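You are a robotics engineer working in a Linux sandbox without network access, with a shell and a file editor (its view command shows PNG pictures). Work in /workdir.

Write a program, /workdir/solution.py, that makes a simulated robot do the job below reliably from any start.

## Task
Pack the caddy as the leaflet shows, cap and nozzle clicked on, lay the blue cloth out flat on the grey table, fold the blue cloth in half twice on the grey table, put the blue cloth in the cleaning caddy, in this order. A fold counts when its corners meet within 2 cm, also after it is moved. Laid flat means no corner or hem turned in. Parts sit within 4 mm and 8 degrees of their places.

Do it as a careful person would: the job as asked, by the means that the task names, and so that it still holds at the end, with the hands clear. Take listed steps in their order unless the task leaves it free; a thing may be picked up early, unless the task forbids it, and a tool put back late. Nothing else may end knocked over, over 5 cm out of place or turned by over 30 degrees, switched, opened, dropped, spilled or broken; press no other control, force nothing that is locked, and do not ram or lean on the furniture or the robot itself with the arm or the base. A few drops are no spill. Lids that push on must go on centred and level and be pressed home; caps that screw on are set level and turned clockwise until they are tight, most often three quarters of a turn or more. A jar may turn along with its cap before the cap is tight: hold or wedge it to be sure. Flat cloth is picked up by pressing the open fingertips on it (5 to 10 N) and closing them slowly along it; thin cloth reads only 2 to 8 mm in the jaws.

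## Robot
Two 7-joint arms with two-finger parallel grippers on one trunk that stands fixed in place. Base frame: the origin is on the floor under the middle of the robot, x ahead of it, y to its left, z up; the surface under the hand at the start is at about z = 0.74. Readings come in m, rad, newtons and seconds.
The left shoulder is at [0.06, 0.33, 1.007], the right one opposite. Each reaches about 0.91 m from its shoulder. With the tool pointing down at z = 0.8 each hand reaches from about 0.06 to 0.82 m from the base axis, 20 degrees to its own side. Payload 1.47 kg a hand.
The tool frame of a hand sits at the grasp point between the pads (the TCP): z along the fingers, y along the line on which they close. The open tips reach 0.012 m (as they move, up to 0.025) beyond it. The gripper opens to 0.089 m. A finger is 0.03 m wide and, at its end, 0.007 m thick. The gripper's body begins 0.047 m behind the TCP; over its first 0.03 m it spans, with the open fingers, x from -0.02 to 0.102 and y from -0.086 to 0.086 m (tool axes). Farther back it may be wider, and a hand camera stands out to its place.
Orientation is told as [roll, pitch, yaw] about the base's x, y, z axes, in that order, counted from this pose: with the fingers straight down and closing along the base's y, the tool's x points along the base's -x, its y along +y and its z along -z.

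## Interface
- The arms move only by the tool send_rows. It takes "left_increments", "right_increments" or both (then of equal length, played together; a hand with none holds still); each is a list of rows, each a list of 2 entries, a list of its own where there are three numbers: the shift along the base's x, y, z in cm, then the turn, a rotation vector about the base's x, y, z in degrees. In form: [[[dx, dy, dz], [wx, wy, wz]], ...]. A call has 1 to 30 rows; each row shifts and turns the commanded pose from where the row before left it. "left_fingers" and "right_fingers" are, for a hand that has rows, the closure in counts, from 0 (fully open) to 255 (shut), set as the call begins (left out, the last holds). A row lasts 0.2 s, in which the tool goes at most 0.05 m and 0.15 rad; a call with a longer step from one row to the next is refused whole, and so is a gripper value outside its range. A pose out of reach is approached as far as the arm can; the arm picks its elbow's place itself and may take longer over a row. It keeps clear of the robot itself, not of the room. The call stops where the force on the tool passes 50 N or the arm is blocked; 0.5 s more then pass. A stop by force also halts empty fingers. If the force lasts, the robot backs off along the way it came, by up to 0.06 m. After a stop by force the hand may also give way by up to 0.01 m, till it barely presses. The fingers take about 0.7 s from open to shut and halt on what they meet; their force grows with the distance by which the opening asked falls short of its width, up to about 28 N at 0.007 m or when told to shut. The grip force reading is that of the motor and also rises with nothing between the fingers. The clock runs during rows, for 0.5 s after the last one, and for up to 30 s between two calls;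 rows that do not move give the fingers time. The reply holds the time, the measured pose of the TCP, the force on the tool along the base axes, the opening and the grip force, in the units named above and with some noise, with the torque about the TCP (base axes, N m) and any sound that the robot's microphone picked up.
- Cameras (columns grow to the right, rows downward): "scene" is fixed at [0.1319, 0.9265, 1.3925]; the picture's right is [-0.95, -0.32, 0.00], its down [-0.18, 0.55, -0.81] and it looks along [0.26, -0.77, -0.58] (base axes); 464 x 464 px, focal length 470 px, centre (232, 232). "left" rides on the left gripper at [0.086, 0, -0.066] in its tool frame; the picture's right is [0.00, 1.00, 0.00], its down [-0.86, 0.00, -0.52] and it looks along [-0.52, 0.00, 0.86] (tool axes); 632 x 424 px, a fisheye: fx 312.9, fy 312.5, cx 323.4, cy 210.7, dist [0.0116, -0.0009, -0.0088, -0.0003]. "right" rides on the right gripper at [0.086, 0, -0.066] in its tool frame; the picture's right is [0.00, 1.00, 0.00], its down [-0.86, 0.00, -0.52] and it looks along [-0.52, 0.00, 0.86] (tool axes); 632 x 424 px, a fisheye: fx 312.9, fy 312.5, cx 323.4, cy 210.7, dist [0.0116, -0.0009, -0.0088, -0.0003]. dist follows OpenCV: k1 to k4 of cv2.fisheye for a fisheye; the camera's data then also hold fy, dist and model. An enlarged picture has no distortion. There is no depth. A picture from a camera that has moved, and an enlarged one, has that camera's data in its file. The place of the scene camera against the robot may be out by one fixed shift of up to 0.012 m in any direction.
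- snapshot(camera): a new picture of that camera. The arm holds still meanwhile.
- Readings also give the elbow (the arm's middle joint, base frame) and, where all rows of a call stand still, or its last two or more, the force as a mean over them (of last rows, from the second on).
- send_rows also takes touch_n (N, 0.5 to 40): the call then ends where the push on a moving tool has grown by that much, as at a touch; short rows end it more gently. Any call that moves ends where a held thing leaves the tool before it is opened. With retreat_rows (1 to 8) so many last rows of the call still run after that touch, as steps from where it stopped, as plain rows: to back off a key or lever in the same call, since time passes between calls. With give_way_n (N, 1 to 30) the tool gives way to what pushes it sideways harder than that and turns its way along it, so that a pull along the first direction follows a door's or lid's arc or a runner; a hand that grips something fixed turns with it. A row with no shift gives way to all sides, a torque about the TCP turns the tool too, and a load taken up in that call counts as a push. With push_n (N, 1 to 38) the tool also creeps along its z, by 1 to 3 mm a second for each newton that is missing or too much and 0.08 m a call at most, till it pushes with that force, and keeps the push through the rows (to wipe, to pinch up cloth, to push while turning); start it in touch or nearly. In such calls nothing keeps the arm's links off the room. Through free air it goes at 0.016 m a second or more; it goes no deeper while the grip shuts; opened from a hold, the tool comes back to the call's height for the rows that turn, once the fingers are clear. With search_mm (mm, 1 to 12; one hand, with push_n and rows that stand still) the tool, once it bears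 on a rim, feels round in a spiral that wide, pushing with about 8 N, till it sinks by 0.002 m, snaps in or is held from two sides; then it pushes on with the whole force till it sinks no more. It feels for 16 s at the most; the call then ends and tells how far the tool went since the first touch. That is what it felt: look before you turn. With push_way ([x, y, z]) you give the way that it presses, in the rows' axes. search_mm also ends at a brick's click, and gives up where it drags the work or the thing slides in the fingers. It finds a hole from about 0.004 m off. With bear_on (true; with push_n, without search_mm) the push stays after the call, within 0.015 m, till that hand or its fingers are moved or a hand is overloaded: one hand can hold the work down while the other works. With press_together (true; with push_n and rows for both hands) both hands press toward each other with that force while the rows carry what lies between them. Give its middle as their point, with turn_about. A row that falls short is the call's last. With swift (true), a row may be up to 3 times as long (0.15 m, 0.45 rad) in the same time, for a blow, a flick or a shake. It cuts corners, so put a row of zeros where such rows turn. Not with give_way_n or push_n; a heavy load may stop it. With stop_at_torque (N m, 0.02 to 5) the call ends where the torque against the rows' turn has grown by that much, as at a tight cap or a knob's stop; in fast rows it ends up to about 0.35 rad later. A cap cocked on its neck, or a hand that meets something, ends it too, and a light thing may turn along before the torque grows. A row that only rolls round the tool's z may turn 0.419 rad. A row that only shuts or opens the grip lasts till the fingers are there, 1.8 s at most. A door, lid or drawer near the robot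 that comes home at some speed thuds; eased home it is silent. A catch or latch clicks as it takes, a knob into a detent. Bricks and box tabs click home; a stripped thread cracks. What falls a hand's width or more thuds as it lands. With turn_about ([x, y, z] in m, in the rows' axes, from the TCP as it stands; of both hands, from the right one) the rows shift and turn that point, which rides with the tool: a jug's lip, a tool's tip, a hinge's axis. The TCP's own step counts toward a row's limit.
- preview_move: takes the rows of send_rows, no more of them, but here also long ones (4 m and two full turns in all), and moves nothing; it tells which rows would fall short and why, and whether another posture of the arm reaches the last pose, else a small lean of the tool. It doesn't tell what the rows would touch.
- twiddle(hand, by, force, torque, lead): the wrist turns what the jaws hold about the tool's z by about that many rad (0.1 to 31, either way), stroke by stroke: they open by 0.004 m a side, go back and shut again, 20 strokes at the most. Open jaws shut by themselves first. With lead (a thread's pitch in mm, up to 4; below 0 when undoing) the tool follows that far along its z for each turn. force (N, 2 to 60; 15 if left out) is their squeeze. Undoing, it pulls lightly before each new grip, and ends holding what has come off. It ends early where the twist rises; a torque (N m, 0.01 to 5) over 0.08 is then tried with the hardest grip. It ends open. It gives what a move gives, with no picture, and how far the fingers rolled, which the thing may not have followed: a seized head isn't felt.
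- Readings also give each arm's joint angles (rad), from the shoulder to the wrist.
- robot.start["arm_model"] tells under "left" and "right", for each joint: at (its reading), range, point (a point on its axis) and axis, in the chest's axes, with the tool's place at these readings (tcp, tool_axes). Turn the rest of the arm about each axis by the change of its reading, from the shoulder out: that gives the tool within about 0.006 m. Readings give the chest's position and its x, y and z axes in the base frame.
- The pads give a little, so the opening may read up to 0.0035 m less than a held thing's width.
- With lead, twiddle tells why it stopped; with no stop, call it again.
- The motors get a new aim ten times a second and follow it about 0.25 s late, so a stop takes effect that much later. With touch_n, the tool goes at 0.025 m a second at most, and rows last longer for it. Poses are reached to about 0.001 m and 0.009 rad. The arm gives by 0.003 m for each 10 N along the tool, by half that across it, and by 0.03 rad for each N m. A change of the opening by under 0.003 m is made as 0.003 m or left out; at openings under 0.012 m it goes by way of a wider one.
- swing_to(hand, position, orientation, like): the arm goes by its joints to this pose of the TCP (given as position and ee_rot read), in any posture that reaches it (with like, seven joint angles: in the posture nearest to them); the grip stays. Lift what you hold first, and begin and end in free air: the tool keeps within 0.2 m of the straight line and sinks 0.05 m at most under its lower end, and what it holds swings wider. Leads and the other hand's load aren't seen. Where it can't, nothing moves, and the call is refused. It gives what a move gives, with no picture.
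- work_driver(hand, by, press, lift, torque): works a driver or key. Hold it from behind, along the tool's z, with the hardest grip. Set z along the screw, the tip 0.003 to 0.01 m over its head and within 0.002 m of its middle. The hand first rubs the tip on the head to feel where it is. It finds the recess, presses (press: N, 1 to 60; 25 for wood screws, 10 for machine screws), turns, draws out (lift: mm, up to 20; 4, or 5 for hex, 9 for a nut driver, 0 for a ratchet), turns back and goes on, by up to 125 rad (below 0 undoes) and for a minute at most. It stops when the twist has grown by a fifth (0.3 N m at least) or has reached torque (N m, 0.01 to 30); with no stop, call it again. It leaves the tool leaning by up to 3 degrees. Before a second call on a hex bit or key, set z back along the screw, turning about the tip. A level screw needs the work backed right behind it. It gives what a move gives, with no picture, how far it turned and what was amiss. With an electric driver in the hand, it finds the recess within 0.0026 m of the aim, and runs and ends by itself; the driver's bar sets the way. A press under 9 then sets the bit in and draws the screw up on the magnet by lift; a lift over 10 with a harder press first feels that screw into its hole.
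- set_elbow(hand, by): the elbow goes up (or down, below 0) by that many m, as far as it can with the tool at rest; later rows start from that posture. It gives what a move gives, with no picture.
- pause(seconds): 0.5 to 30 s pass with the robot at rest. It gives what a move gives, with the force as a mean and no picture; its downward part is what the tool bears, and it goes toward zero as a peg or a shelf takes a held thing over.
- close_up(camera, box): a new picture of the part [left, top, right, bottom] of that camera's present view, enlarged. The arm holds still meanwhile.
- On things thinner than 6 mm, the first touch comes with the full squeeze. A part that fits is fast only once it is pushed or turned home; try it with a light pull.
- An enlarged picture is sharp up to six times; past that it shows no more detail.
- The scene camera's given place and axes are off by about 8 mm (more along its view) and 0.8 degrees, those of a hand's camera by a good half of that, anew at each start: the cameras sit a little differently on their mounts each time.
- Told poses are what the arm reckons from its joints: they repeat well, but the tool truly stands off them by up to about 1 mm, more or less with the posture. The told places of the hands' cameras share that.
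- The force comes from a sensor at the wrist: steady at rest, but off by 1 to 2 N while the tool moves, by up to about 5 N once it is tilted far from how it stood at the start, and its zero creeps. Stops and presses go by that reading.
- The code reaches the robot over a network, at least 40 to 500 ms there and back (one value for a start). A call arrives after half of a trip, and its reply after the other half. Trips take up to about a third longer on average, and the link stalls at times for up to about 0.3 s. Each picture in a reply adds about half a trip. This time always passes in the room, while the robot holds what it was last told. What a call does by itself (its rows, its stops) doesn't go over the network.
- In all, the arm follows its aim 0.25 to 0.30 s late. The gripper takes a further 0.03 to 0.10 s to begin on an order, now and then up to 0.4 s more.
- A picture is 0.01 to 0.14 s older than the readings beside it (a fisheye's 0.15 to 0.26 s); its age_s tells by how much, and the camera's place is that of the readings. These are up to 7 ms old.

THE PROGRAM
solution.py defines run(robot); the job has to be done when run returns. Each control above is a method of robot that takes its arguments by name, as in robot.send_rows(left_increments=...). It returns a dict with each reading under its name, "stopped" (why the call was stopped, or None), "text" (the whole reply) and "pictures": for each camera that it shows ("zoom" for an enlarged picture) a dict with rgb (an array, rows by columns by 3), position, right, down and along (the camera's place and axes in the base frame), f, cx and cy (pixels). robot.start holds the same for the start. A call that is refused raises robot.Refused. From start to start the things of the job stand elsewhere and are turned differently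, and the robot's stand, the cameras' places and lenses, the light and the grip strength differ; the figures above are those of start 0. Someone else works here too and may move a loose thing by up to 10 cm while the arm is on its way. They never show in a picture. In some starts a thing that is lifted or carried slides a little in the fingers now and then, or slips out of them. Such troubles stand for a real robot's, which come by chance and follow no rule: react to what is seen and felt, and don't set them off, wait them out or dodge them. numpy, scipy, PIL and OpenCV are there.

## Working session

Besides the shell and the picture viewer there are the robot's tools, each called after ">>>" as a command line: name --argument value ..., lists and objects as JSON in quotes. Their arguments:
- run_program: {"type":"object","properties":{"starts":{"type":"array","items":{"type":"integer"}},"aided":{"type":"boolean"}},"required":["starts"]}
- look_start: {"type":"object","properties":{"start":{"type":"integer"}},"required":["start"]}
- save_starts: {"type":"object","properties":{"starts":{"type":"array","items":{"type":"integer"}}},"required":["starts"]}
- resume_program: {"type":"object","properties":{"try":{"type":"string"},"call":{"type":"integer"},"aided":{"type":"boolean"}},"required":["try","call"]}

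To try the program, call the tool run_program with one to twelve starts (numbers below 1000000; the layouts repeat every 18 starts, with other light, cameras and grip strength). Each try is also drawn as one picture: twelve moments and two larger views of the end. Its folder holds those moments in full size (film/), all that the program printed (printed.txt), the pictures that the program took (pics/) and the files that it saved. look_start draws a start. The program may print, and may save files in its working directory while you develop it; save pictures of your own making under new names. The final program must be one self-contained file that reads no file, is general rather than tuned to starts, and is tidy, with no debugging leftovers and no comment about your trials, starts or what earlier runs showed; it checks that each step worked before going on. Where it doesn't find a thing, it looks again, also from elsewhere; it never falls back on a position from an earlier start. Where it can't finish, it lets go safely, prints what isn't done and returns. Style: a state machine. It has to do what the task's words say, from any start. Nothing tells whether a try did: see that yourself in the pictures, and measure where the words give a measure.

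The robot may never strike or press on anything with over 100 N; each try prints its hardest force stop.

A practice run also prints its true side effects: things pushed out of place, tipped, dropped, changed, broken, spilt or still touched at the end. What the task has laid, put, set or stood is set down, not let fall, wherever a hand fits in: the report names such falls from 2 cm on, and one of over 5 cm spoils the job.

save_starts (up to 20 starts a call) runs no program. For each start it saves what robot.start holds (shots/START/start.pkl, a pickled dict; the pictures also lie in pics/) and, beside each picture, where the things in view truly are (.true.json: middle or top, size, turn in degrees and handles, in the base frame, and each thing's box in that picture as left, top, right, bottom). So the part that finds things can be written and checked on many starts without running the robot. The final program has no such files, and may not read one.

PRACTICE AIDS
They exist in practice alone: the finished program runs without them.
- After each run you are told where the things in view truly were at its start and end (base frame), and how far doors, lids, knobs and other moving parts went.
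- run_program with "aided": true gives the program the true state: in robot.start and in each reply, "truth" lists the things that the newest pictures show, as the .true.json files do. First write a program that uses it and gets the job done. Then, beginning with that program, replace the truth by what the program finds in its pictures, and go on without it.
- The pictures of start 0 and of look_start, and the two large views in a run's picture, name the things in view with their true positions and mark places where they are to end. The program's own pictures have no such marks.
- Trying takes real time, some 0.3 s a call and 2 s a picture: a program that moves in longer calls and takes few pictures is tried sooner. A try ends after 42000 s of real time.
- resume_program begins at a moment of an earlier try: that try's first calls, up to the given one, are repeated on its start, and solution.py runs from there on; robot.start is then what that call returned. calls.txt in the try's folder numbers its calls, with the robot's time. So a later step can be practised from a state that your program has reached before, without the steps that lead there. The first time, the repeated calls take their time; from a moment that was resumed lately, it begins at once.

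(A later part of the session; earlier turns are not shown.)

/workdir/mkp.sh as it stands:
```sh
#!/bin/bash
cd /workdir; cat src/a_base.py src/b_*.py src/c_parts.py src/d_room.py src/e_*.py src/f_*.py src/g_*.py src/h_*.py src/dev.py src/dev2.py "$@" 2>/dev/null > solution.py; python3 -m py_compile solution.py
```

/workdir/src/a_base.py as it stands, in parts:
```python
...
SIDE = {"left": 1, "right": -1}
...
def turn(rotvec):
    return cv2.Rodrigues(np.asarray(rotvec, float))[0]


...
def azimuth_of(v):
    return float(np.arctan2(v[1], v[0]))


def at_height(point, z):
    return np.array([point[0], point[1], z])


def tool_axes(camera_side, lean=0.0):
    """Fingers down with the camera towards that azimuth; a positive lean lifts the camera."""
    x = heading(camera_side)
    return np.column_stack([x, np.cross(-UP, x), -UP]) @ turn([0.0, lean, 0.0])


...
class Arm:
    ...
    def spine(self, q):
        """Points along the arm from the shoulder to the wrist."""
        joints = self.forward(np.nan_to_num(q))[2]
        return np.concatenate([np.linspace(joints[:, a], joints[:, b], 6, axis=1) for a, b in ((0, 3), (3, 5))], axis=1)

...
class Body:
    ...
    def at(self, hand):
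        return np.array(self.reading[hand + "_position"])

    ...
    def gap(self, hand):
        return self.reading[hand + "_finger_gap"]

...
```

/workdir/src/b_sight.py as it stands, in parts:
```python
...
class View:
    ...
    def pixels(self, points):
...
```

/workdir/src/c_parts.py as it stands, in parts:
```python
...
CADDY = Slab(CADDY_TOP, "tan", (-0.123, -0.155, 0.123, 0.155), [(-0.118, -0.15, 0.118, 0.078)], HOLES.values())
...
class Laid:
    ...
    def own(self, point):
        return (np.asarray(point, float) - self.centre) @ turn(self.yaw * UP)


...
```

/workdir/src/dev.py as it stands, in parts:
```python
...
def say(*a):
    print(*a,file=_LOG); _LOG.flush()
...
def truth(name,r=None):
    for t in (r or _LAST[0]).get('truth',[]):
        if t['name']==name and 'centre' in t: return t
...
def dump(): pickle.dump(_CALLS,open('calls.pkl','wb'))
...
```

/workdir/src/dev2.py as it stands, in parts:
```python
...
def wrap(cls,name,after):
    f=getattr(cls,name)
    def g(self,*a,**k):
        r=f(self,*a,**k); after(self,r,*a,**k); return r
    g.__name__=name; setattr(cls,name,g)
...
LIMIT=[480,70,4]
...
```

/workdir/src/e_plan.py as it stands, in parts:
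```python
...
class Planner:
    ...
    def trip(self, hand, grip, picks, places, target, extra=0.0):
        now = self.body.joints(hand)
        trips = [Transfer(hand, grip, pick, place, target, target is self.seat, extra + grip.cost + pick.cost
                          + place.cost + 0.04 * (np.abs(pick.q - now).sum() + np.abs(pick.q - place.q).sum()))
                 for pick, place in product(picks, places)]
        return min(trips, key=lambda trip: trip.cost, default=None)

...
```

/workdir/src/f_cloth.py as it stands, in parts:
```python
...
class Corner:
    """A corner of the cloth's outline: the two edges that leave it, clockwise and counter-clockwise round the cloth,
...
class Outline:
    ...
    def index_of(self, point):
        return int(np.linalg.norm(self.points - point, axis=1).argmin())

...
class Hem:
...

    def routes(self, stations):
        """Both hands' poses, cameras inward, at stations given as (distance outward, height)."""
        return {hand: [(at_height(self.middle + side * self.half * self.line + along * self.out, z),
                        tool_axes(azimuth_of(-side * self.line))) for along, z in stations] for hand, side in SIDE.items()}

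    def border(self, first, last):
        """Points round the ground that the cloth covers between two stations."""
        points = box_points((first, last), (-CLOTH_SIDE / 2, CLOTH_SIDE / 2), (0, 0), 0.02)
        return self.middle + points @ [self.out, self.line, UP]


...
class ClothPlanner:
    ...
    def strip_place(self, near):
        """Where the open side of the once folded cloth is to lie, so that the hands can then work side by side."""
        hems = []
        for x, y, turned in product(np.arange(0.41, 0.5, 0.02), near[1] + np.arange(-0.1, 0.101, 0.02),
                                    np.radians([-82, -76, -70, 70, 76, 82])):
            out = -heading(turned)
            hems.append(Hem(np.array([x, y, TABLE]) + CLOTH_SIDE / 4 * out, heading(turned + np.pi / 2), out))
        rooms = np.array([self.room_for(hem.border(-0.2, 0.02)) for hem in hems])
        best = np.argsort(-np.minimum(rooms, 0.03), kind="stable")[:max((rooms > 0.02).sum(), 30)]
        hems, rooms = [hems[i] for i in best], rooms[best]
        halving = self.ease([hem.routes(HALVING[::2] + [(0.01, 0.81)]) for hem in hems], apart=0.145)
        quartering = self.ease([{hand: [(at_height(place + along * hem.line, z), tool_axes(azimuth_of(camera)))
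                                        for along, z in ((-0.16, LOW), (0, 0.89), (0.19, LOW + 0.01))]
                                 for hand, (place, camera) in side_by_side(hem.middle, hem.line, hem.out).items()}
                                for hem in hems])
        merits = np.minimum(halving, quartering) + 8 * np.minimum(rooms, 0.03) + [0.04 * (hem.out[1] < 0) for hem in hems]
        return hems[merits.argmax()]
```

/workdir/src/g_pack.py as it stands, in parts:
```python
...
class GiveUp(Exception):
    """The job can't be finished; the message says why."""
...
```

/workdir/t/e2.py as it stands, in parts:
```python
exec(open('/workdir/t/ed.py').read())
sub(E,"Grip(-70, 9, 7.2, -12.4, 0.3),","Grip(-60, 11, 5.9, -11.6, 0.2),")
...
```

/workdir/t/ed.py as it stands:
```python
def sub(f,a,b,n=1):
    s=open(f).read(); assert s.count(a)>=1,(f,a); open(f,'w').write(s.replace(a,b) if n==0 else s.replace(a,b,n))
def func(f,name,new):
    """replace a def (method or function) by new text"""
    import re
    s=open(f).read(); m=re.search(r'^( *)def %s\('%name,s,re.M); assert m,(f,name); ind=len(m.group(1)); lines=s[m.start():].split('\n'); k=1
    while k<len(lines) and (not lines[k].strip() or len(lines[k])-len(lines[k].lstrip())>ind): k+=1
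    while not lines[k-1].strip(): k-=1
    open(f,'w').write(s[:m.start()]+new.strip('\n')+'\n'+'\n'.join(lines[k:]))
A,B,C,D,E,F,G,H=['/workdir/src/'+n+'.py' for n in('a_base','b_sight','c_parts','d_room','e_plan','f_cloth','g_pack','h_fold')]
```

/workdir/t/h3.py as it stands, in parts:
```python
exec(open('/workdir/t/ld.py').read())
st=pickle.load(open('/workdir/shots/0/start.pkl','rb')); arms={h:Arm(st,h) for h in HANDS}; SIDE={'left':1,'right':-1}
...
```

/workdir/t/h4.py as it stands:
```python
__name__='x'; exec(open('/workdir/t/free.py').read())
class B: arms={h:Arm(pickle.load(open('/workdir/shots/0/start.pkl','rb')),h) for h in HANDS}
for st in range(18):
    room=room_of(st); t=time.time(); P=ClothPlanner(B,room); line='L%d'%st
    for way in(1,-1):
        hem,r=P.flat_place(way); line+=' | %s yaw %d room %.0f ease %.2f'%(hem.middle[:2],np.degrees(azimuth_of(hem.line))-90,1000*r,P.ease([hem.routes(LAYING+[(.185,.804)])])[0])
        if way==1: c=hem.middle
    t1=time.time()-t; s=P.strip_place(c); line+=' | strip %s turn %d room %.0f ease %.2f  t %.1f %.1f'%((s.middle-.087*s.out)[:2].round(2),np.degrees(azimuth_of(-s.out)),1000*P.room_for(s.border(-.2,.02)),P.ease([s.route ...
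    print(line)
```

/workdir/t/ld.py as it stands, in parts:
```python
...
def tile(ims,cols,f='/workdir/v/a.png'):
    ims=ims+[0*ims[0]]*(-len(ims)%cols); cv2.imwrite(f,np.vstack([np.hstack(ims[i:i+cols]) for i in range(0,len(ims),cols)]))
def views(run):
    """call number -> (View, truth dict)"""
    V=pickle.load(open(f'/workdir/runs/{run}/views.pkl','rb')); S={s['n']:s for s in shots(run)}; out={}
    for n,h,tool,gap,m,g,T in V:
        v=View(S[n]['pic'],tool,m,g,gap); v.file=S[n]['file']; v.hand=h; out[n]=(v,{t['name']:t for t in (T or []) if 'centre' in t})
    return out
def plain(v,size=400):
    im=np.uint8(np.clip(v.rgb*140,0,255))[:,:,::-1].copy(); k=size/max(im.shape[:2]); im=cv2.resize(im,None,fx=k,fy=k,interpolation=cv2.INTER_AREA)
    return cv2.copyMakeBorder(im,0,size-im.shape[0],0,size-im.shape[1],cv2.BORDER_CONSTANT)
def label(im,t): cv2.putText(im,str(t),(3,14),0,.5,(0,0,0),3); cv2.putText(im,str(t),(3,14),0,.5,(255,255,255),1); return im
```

```bash
cd /workdir && python3 - <<'EOF'
exec(open('/workdir/t/ed.py').read())
sub(A,"for a, b in ((0, 3), (3, 5))], axis=1)","for a, b in ((0, 3), (3, 5), (5, 6))], 1)")
sub(A,'"""Points along the arm from the shoulder to the wrist."""','"""Points along the arm from the shoulder to the hand."""')
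func(F,'routes','''
    def routes(self, stations):
        """Both hands' poses, cameras inward, at stations given as (distance outward, height)."""
        def pose(side, along, z):
            p = at_height(self.middle + side * self.half * self.line + along * self.out, z)
            reaching = np.clip(2.5 * (p[0] - 0.58) + z - HANG, 0, 0.4)
            return p, turn([0, -reaching, 0]) @ tool_axes(azimuth_of(-side * self.line))

        return {hand: [pose(side, *station) for station in stations] for hand, side in SIDE.items()}
''')
EOF
python3 t/h4.py | cut -c1-170 | head -9
cat > exp/c1.py <<'EOF'
def ti(v): return np.round(1000*np.asarray(v)).astype(int)
def CT():
    t=truth('blue cloth'); return (np.array(t['own_corners']),t) if t else (None,None)
def cloth_line():
    C,t=CT()
    if C is None: return ''
    d=lambda i,j:np.linalg.norm(C[i]-C[j]); sp=max(d(i,j) for i in range(4) for j in range(4))
    s='open %.2f top %d '%(t['lies_open'],1000*(t['top_z']-.74))
    if sp<.1: m=at_height(C.mean(0),C[:,2].min()); return s+'SPREAD xy %d 3d %d %s at %s'%(1000*max(np.linalg.norm((p-q)[:2]) for p in C for q in C),1000*sp,ti(C-m).tolist(),ti(m))
    for a,b,c,e in((0,3,1,2),(0,1,3,2)):
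        if d(a,b)+d(c,e)<.15: return s+'MISS %d %d %s %s'%(1000*d(a,b),1000*d(c,e),ti(C[b]-C[a]),ti(C[e]-C[c]))
    return s+'C %s'%ti(C-[0,0,.74]).tolist()
def cerr(c):
    C,t=CT()
    if c is None: return 'None'
    if C is None: return '?'
    e=np.linalg.norm((C-c.point)[:,:2],axis=1); return ('C%d%s'%(e.argmin(),ti(c.point-C[e.argmin()])[:2]) if e.min()<.025 else '--')+' s%.2f'%c.score
wrap(Folder,'see_corner',lambda s,r,h,*a:say('      corner',h,cerr(r),'#%d'%_N[0]))
def _quad(s,q,*a): say('      quad',None if q is None else 'len %s dents %s tips %s %s'%(ti(q.lengths),ti(q.dents),ti(np.linalg.norm(q.tips-q.points,axis=1)),[cerr(Corner(p,0,0,0))[:-6] for p in q.points]),'#%d'%_N[0])
wrap(Folder,'look_at_folded',_quad)
def _pm(s,r,o,l,rr,way):
    if r>-1: say('      pair %.2f way %d'%(r,way),cerr(l),'/',cerr(rr),'hem %d'%(way*(o['left'].index_of(l.point)-o['left'].index_of(rr.point))%len(o['left'].points)))
wrap(Folder,'pair_merit',_pm)
wrap(Folder,'holds_cloth',lambda s,r,hs:say('      holds',[(h[0],round(1000*s.body.gap(h),1),round(s.body.at(h)[2],4)) for h in hs]))
wrap(ClothPlanner,'strip_place',lambda s,r,*a:say('      strip',r.middle-.087*r.out,'turn %d'%np.degrees(azimuth_of(-r.out))))
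wrap(Folder,'stowing',lambda s,r,*a:say('      stow way %d own %s cam %d'%(np.degrees(azimuth_of(r[1])),np.sign(s.room.slabs[CADDY].own(s.room.slabs[CADDY].centre+r[1]))[:2],np.degrees(azimuth_of(r[0][-1][1][:,0])))))
CLOTHLIM=[4,260]
def drive2(job,state,stop=None):
    try:
        while state and state.__name__!=stop:
            b=job.body; n=state.__name__
            if n=='after_packing': job.t0=b.reading['time_s']
            if hasattr(job,'t0'):
                say('#%d t=%.0f real=%.0f %s'%(_N[0],b.reading['time_s'],time.time()-_T0,n.upper()),'gaps %.1f %.1f apart %d'%(1000*b.gap('left'),1000*b.gap('right'),1000*np.linalg.norm(b.at('left')-b.at('right'))),cloth_line())
                if b.reading['time_s']-job.t0>CLOTHLIM[1] or job.attempts['find two corners of the cloth']>CLOTHLIM[0]: raise GiveUp('dev limit')
            else:
                h=job.trip.hand if job.trip else 'left'
                say('#%d t=%.1f real=%.0f %s %s | %s %s gap %.1f'%(_N[0],b.reading['time_s'],time.time()-_T0,n.upper(),getattr(job.part,'name',''),h[0],b.at(h),1000*b.gap(h)))
                if b.reading['time_s']>LIMIT[0] or sum(job.attempts.values())>LIMIT[1] or any(v>LIMIT[2] for k,v in job.attempts.items() if k.startswith('find')): raise GiveUp('dev limit %s'%dict(job.attempts))
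            state=state()
    except GiveUp as e: say('GIVEUP',e); print('GIVEUP',e)
    finally: pickle.dump(_VIEWS,open('views.pkl','wb'))
    print(len(job.room.packed),'packed',len(job.done),'done t=%.0f'%job.body.reading['time_s'],cloth_line()[:60])
class ClothOnly(Folder):
    def next_part(self): return self.after_packing
EOF
cat > exp/c2.py <<'EOF'
def experiment(robot):
    j=ClothOnly(robot); drive2(j,j.look_round)
EOF
./mkp.sh exp/c1.py exp/c2.py
```

```text
L0 | [ 0.46 -0.04] yaw 6 room 34 ease 0.30 | [ 0.46  -0.025] yaw 12 room 37 ease 0.24 | strip [0.43 0.02] turn -76 room 58 ease 0.30  t 2.9 0.5
L1 | [0.46  0.085] yaw 0 room 35 ease 0.30 | [0.46  0.085] yaw 0 room 35 ease 0.05 | strip [0.43 0.02] turn -76 room 31 ease 0.29  t 3.0 0.6
L2 | [0.46 0.03] yaw 0 room 33 ease 0.30 | [0.48  0.035] yaw 0 room 35 ease 0.23 | strip [0.41 0.01] turn 82 room 78 ease 0.26  t 3.8 0.4
L3 | [ 0.46  -0.015] yaw -12 room 35 ease 0.30 | [ 0.46 -0.03] yaw 0 room 35 ease 0.18 | strip [0.41 0.01] turn 82 room 82 ease 0.24  t 2.6 0.5
L4 | [0.46  0.115] yaw 0 room 36 ease 0.30 | [0.46 0.11] yaw -6 room 35 ease 0.09 | strip [0.41 0.09] turn -70 room 60 ease 0.24  t 2.9 0.5
L5 | [0.46  0.055] yaw 0 room 37 ease 0.30 | [0.47  0.055] yaw 0 room 37 ease 0.17 | strip [0.41 0.02] turn 82 room 54 ease 0.27  t 2.7 0.6
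L6 | [0.46 0.  ] yaw 0 room 42 ease 0.30 | [0.48 0.  ] yaw 0 room 36 ease 0.29 | strip [0.43 0.02] turn -76 room 101 ease 0.30  t 3.9 0.6
L7 | [0.46 0.  ] yaw 0 room 58 ease 0.30 | [0.48 0.  ] yaw 0 room 36 ease 0.29 | strip [0.43 0.02] turn -76 room 100 ease 0.30  t 2.7 0.6
L8 | [0.47 0.  ] yaw 0 room -8 ease 0.30 | [0.5 0. ] yaw 0 room -5 ease 0.29 | strip [0.41 0.02] turn 82 room 47 ease 0.24  t 2.7 0.2
```

```bash
cd /workdir && python3 - <<'EOF'
exec(open('/workdir/t/ed.py').read())
sub(F,'''        for x, y, turned in product(np.arange(0.41, 0.5, 0.02), near[1] + np.arange(-0.1, 0.101, 0.02),
                                    np.radians([-82, -76, -70, 70, 76, 82])):''','''        for x, y, turned in product(np.arange(0.41, 0.48, 0.015), near[1] + np.arange(-0.12, 0.091, 0.015),
                                    np.radians(range(66, 85, 3))):''')
sub(F," + [0.04 * (hem.out[1] < 0) for hem in hems]","")
sub(F,"reaching = np.clip(2.5 * (p[0] - 0.58) + z - HANG, 0, 0.4)","reaching = np.clip(2.5 * (np.hypot(p[0], p[1] - 0.33 * side) - 0.6) + z - HANG, 0, 0.4)")
sub(F,"apart=0.145","apart=0.15")
EOF
sed -i 's/apart=.145/apart=.15/' t/h4.py; python3 t/h4.py | cut -d'|' -f1,3,4 | cut -c1-170; ./mkp.sh exp/c1.py exp/c2.py
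```

```text
L0 | [ 0.47  -0.025] yaw 12 room 37 ease 0.26 | strip [ 0.47 -0.01] turn 75 room 29 ease 0.27  t 2.9 0.7
L1 | [0.48  0.085] yaw 0 room 35 ease 0.16 | strip [0.44 0.04] turn 81 room 60 ease 0.27  t 2.9 0.6
L2 | [0.49  0.035] yaw 0 room 36 ease 0.26 | strip [0.46 0.02] turn 78 room 81 ease 0.28  t 3.0 0.6
L3 | [ 0.46 -0.03] yaw 0 room 35 ease 0.18 | strip [0.46 0.02] turn 78 room 68 ease 0.28  t 2.8 0.7
L4 | [0.47 0.11] yaw -6 room 36 ease 0.14 | strip [0.44 0.04] turn 81 room 30 ease 0.27  t 2.8 0.8
L5 | [0.49  0.055] yaw 0 room 37 ease 0.23 | strip [0.44 0.04] turn 81 room 83 ease 0.27  t 2.8 0.7
L6 | [0.48 0.  ] yaw 0 room 36 ease 0.29 | strip [0.46 0.02] turn 78 room 56 ease 0.28  t 2.8 0.7
L7 | [0.48 0.  ] yaw 0 room 36 ease 0.29 | strip [0.46 0.02] turn 78 room 82 ease 0.28  t 2.7 1.1
L8 | [0.5 0. ] yaw 0 room -5 ease 0.29 | strip [0.46 0.02] turn 78 room 47 ease 0.28  t 2.8 0.4
L9 | [0.48 0.  ] yaw 0 room 36 ease 0.29 | strip [0.46 0.02] turn 78 room 82 ease 0.28  t 2.8 1.0
L10 | [0.48 0.  ] yaw 0 room 36 ease 0.29 | strip [0.46 0.02] turn 78 room 82 ease 0.28  t 4.0 1.7
L11 | [0.48 0.  ] yaw 0 room 36 ease 0.29 | strip [0.46 0.02] turn 78 room 75 ease 0.28  t 3.1 1.0
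L12 | [0.48 0.  ] yaw 0 room 36 ease 0.29 | strip [0.46 0.02] turn 78 room 82 ease 0.28  t 3.1 1.0
L13 | [0.46  0.035] yaw 6 room 30 ease 0.17 | strip [0.44 0.04] turn 81 room 50 ease 0.26  t 3.2 0.3
L14 | [0.48 0.09] yaw 0 room 36 ease 0.15 | strip [0.44 0.05] turn 81 room 42 ease 0.28  t 2.8 0.7
L15 | [0.47 0.  ] yaw -6 room 37 ease 0.27 | strip [0.46 0.02] turn 78 room 69 ease 0.28  t 2.9 0.9
L16 | [0.48 0.  ] yaw 0 room 36 ease 0.29 | strip [0.46 0.02] turn 78 room 82 ease 0.28  t 2.9 1.0
L17 | [0.48 0.  ] yaw 0 room 36 ease 0.29 | strip [0.46 0.02] turn 78 room 67 ease 0.28  t 2.9 0.9
```

>>> run_program --starts '[9,7]' --aided true

```text
start 9: the program ran to its end; ended at 163 s after 76 calls; force stops 0; side effects: none; picture: runs/024_start9/film.png
truly, at the start (base frame, m): cleaning caddy middle [0.485, -0.422, 0.755], turned 75.0 degrees; screen spray middle [0.331, 0.294, 0.811], turned 116.0 degrees; keyboard brush middle [0.457, 0.334, 0.802], turned -73.0 degrees; air blower middle [0.541, 0.243, 0.766], turned 60.0 degrees; spray cap middle [0.413, 0.25, 0.754], turned -163.0 degrees; blower nozzle middle [0.553, 0.427, 0.754], turned 178.0 degrees; blue cloth middle [0.418, 0.067, 0.762], its own corners [[0.452, 0.169, 0.741], [0.358, 0.083, 0.741], [0.358, -0.044, 0.741], [0.514, 0.126, 0.742]], 25% lying open; grey table top [0.595, -0.035, 0.74], turned 90.0 degrees; cleaning caddy top [0.52, -0.432, 0.745], turned 75.0 degrees; parts board middle [0.457, 0.334, 0.753], turned -73.0 degrees
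truly, at the end (base frame, m): cleaning caddy middle [0.485, -0.422, 0.755], turned 75.0 degrees; screen spray middle [0.331, 0.294, 0.811], turned 116.0 degrees; keyboard brush middle [0.457, 0.334, 0.802], turned -73.0 degrees; air blower middle [0.541, 0.243, 0.766], turned 60.0 degrees; spray cap middle [0.413, 0.25, 0.754], turned -163.0 degrees; blower nozzle middle [0.553, 0.427, 0.754], turned 178.0 degrees; blue cloth middle [0.516, -0.405, 0.758], its own corners [[0.447, -0.316, 0.748], [0.433, -0.323, 0.747], [0.433, -0.325, 0.752], [0.45, -0.33, 0.746]], 23% lying open; grey table top [0.595, -0.035, 0.74], turned 90.0 degrees; cleaning caddy top [0.52, -0.432, 0.745], turned 75.0 degrees; blue plug middle [0.482, -0.829, 0.746], turned 0.0 degrees
truly, parts that move: cardboard file first side turns from 90 (shut) to 0 (open) degrees: -0 at the start, -0 to -0 on the way, -0 at the end; cardboard file second side turns from 90 (shut) to 0 (open) degrees: -0 at the start, -0 to -0 on the way, -0 at the end
0 packed 5 done t=163 open 0.23 top 41 SPREAD xy 18 3d 18 [[6, 8, 2], [-8, 1, 1],

start 7: the program ran to its end; ended at 191 s after 75 calls; force stops 0; side effects: none; picture: runs/024_start7/film.png
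truly, at the start (base frame, m): cleaning caddy middle [0.426, -0.499, 0.755], turned 35.0 degrees; screen spray middle [0.435, 0.359, 0.811], turned 170.0 degrees; keyboard brush middle [0.53, 0.314, 0.802], turned -101.0 degrees; air blower middle [0.678, 0.253, 0.805], turned 65.0 degrees; spray cap middle [0.376, 0.33, 0.773], turned -13.0 degrees; blower nozzle middle [0.601, 0.265, 0.764], turned 72.0 degrees; blue cloth middle [0.484, -0.026, 0.759], its own corners [[0.514, 0.082, 0.741], [0.456, -0.024, 0.741], [0.409, -0.156, 0.741], [0.592, 0.017, 0.744]], 27% lying open; grey table top [0.595, -0.085, 0.74], turned 90.0 degrees; cleaning caddy top [0.447, -0.529, 0.745], turned 35.0 degrees; parts board middle [0.53, 0.314, 0.753], turned -101.0 degrees; teal t-shirt middle [0.813, -0.485, 0.776], its own corners (two of the hem, then the upper outer ends) [[0.734, -0.49, 0.745], [0.806, -0.482, 0.745], [0.863, -0.584, 0.745], [0.758, -0.409, 0.745]], the middle of its top edge [0.897, -0.508, 0.749], 20% lying open; returns basket middle [0.81, -0.495, 0.76], turned -90.0 degrees
truly, at the end (base frame, m): cleaning caddy middle [0.426, -0.499, 0.755], turned 35.0 degrees; screen spray middle [0.435, 0.359, 0.811], turned 170.0 degrees; keyboard brush middle [0.53, 0.314, 0.802], turned -101.0 degrees; air blower middle [0.678, 0.253, 0.805], turned 65.0 degrees; spray cap middle [0.376, 0.33, 0.773], turned -13.0 degrees; blower nozzle middle [0.601, 0.265, 0.764], turned 72.0 degrees; blue cloth middle [0.461, -0.537, 0.76], its own corners [[0.491, -0.405, 0.746], [0.496, -0.404, 0.746], [0.475, -0.395, 0.746], [0.383, -0.529, 0.746]], 24% lying open; grey table top [0.595, -0.085, 0.74], turned 90.0 degrees; cleaning caddy top [0.447, -0.529,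 0.745], turned 35.0 degrees; blue plug middle [0.482, -0.879, 0.746], turned 0.0 degrees
0 packed 5 done t=191 open 0.24 top 64 C [[491, -405, 6], [496, -404, 6], [475, -3
```

```bash
cd /workdir; cat > lc.sh <<'EOF'
#!/bin/bash
# lc.sh run [from] [lines] [cols]
sed -n "/${2:-AFTER_PACKING}/,\$p" runs/$1/log.txt | grep -v "slab\|calib\|the force on the tool changed" | head -${3:-70} | sed -E 's/ real=[0-9]+//; s/, /,/g; s/ +/ /g; s/(0\.[0-9]{3})[0-9]/\1/g' | cut -c1-${4:-170}
EOF
chmod +x lc.sh; ./lc.sh 024_start9; echo; ./lc.sh 024_start7; tail -1 runs/024_start7/log.txt | cut -c1-40
```

```text
#10 t=10 AFTER_PACKING gaps 88.9 88.9 apart 729 open 0.25 top 72 C [[452,169,1],[358,83,1],[358,-44,1],[514,126,2]]
#10 t=10 FIND_CORNERS gaps 88.9 88.9 apart 729 open 0.25 top 72 C [[452,169,1],[358,83,1],[358,-44,1],[514,126,2]]
 pair 1.41 way 1 C3[1 1] s0.69 / C2[ 1 -1] s0.72 hem 349
 pair 0.28 way -1 C0[0 0] s0.34 / C2[ 1 -1] s0.72 hem 379
#15 t=22 LAY_OUT gaps 88.9 88.9 apart 300 open 0.25 top 72 C [[452,169,1],[358,83,1],[358,-44,1],[514,126,2]]
 corner left C3[1 0] s-0.04 #17
 corner right C2[ 2 -1] s0.41 #18
 holds [('l',2.5,np.float64(0.766))]
 holds [('r',2.9,np.float64(0.766))]
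#23 t=48 DRAW_OUT gaps 2.5 2.9 apart 319 open 0.07 top 369 C [[220,173,32],[211,-154,37],[226,-187,352],[234,152,341]]
#25 t=54 CHECK_FLAT gaps 50.4 50.0 apart 315 open 0.97 top 9 C [[278,174,1],[287,-172,1],[635,-184,1],[630,165,1]]
 quad len [352 344 352 357] dents [7 4 2 3] tips [7 2 7 4] ['C3[1 6]','C0[ 1 -1]','C1[-4 1]','C2[ 0 -2]'] #28
#28 t=58 FIRST_FOLD gaps 88.9 88.9 apart 421 open 0.97 top 9 C [[278,174,1],[287,-172,1],[635,-184,1],[630,165,1]]
 strip [0.455 0.011 0.74 ] turn 78
 corner left C0[0 0] s0.31 #30
 corner right C1[0 1] s0.38 #31
 holds [('l',2.5,np.float64(0.766))]
 holds [('r',2.9,np.float64(0.766))]
#37 t=80 CLOSE_FIRST_FOLD gaps 2.5 2.5 apart 304 open 0.56 top 96 C [[297,79,81],[630,9,82],[628,-105,1],[286,-36,18]]
 corner left C3[-11 -9] s-0.63 #38
 corner right C2[-2 0] s0.85 #39
#41 t=83 CHECK_FIRST_FOLD gaps 50.4 50.0 apart 305 open 0.52 top 8 MISS 6 10 [ 6 0 -1] [10 -2 -2]
 quad len [177 359 176 357] dents [1 1 1 2] tips [3 1 2 3] ['--','C0[0 2]','C2[1 2]','--'] #44
#44 t=89 SECOND_FOLD gaps 88.6 88.9 apart 439 open 0.52 top 8 MISS 6 10 [ 6 0 -1] [10 -2 -2]
 corner right C2[ 0 -2] s0.25 #46
 holds [('l',7.2,np.float64(0.766)),('r',13.0,np.float64(0.767))]
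#51 t=103 CLOSE_SECOND_FOLD gaps 7.2 13.0 apart 127 open 0.47 top 22 MISS 6 17 [ 6 0 -1] [ -1 -1 -17]
 corner right C0[-1 -1] s0.23 #53
#56 t=111 CHECK_SECOND_FOLD gaps 29.9 29.5 apart 248 open 0.27 top 17 SPREAD xy 10 3d 16 [[-5,2,2],[0,-1,6],[5,-1,15],[1,2,0]] at [264 -44 741]
 quad len [178 179 180 179] dents [0 0 2 2] tips [3 1 3 1] ['--','--','C0[ 0 -2]','--'] #59
#59 t=117 TAKE_FOLDED gaps 88.6 88.9 apart 460 open 0.27 top 17 SPREAD xy 10 3d 16 [[-5,2,2],[0,-1,6],[5,-1,15],[1,2,0]] at [264 -44 741]
 change_posture left [0.249 0.640 1.0199] [-1.031 -0.387 0.009 2.271 0.005 1.258 -0.424]
 stow way 120 own [1. 1.] cam 120
 corner right C0[ 1 -1] s0.58 #64
 stow way 120 own [1. 1.] cam 120
#68 t=140 STOW_FOLDED gaps 88.6 6.5 apart 621 open 0.12 top 314 SPREAD xy 9 3d 26 [[-5,0,21],[0,-1,23],[0,-2,26],[4,4,0]] at [ 368 24 1015]
#71 t=151 CHECK_STOWED gaps 88.6 60.5 apart 991 open 0.21 top 50 SPREAD xy 22 3d 29 [[-4,3,14],[-6,1,13],[-5,1,20],[15,-6,0]] at [ 449 -322 746]
#75 t=160 FINISH gaps 88.6 88.6 apart 1090 open 0.23 top 41 SPREAD xy 18 3d 18 [[6,8,2],[-8,1,1],[-8,-2,6],[9,-7,0]] at [ 441 -324 746]

#10 t=14 AFTER_PACKING gaps 88.7 88.7 apart 729 open 0.27 top 69 C [[514,82,1],[456,-24,1],[409,-156,1],[592,17,4]]
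#10 t=14 FIND_CORNERS gaps 88.7 88.7 apart 729 open 0.27 top 69 C [[514,82,1],[456,-24,1],[409,-156,1],[592,17,4]]
 pair 1.48 way 1 C3[1 1] s0.70 / C2[ 3 -1] s0.79 hem 334
 pair -0.80 way 1 C3[1 1] s0.70 / -- s-0.43 hem 176
 pair -0.09 way 1 C3[1 1] s0.70 / -- s-0.61 hem 250
 pair 0.79 way -1 C0[0 1] s0.50 / C2[ 3 -1] s0.79 hem 334
 pair -0.07 way 1 C0[0 1] s0.50 / -- s-0.43 hem 367
 pair -0.27 way 1 -- s-1.11 / C3[1 3] s0.85 hem 269
 pair -0.95 way -1 -- s-1.11 / C2[ 3 -1] s0.79 hem 255
#15 t=25 LAY_OUT gaps 88.7 88.7 apart 300 open 0.27 top 69 C [[514,82,1],[456,-24,1],[409,-156,1],[592,17,4]]
 corner left C3[1 2] s0.06 #17
 corner right C2[3 0] s0.53 #18
 holds [('l',2.5,np.float64(0.766))]
 holds [('r',2.5,np.float64(0.766))]
#23 t=50 DRAW_OUT gaps 2.5 2.5 apart 310 open 0.07 top 369 C [[237,186,31],[225,-149,39],[226,-173,354],[226,163,366]]
#25 t=56 CHECK_FLAT gaps 50.0 50.0 apart 306 open 0.98 top 12 C [[284,192,1],[286,-154,1],[633,-171,1],[633,171,12]]
 quad len [350 346 352 354] dents [6 6 3 2] tips [8 2 9 2] ['C3[ 3 12]','C0[ 2 -2]','C1[-5 -2]','C2[-1 0]'] #28
#28 t=61 FIRST_FOLD gaps 88.7 88.7 apart 505 open 0.98 top 12 C [[284,192,1],[286,-154,1],[633,-171,1],[633,171,12]]
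 strip [0.455 0.011 0.74 ] turn 78
 corner left C0[1 0] s0.56 #30
 corner right C1[-1 1] s0.15 #31
 holds [('l',2.9,np.float64(0.766))]
 holds [('r',2.5,np.float64(0.766))]
#37 t=92 CLOSE_FIRST_FOLD gaps 2.9 2.5 apart 304 open 0.56 top 95 C [[297,78,80],[631,8,80],[623,-104,2],[287,-31,2]]
 corner left None #38
 corner right C2[-1 -1] s0.80 #39
#41 t=97 CHECK_FIRST_FOLD gaps 50.0 50.3 apart 304 open 0.52 top 9 MISS 9 8 [ 9 0 -3] [ 8 1 -1]
 quad len [176 357 177 357] dents [1 1 2 3] tips [4 0 3 3] ['--','C0[1 3]','C2[1 0]','--'] #44
#44 t=103 SECOND_FOLD gaps 88.7 88.3 apart 517 open 0.52 top 9 MISS 9 8 [ 9 0 -3] [ 8 1 -1]
 corner right C2[-1 -3] s0.08 #46
 holds [('l',8.0,np.float64(0.766)),('r',5.1,np.float64(0.767))]
#51 t=122 CLOSE_SECOND_FOLD gaps 8.0 5.1 apart 125 open 0.47 top 35 MISS 9 33 [ 9 1 -3] [ 1 -1 -33]
 corner right C0[ 0 -2] s0.38 #53
#56 t=132 CHECK_SECOND_FOLD gaps 30.0 30.4 apart 246 open 0.27 top 18 SPREAD xy 9 3d 18 [[-4,0,1],[-4,1,6],[4,-2,17],[5,1,0]] at [272 -38 741]
 quad len [181 181 178 180] dents [1 2 2 1] tips [3 3 3 2] ['--','--','C0[ 1 -3]','--'] #59
#59 t=138 TAKE_FOLDED gaps 88.3 88.7 apart 531 open 0.27 top 18 SPREAD xy 9 3d 18 [[-4,0,1],[-4,1,6],[4,-2,17],[5,1,0]] at [272 -38 741]
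 stow way 80 own [1. 1.] cam 80
 corner right C0[-1 -2] s0.54 #63
 stow way 80 own [1. 1.] cam 80
#67 t=166 STOW_FOLDED gaps 88.3 8.4 apart 620 open 0.13 top 306 SPREAD xy 9 3d 36 [[-1,-2,24],[-4,3,28],[-1,-3,36],[5,2,0]] at [ 380 29 1007]
#70 t=180 CHECK_STOWED gaps 88.3 60.0 apart 1075 open 0.24 top 64 C [[490,-405,6],[494,-403,8],[476,-398,7],[383,-529,6]]
#74 t=188 FINISH gaps 88.3 88.7 apart 1178 open 0.24 top 64 C [[491,-405,6],[496,-404,6],[475,-395,6],[383,-529,6]]
#74 t=188 real=1288 FINISH gaps 88.3 88.
```

```bash
cd /workdir && cat > t/vs.py <<'EOF'
exec(open('/workdir/t/ld.py').read())
# vs.py cols size run:n,n ...
cols,size=int(sys.argv[1]),int(sys.argv[2]); ims=[]
for a in sys.argv[3:]:
    run,ns=a.split(':'); V=views(run); keys=sorted(V)
    for n in ns.split(','):
        n=int(n); n=keys[n] if n<0 else n
        if n not in V: print('no',n,keys); continue
        v,T=V[n]; im=plain(v,size); k=size/max(v.size)
        for i,c in enumerate(T.get('blue cloth',{}).get('own_corners',[])):
            q=v.pixels(c)*k; cv2.circle(im,(int(q[0]),int(q[1])),2,(0,0,255),-1); cv2.putText(im,str(i),(int(q[0])+3,int(q[1])-3),0,.4,(0,255,255))
        ims.append(label(im,run[4:].replace('start','')+':%d'%n))
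tile(ims,cols)
EOF
python3 t/vs.py 5 330 024_start7:27,38,43,46,53,58,63,71,74 024_start9:38,58,64,72,75
```

```text
(no output)
```

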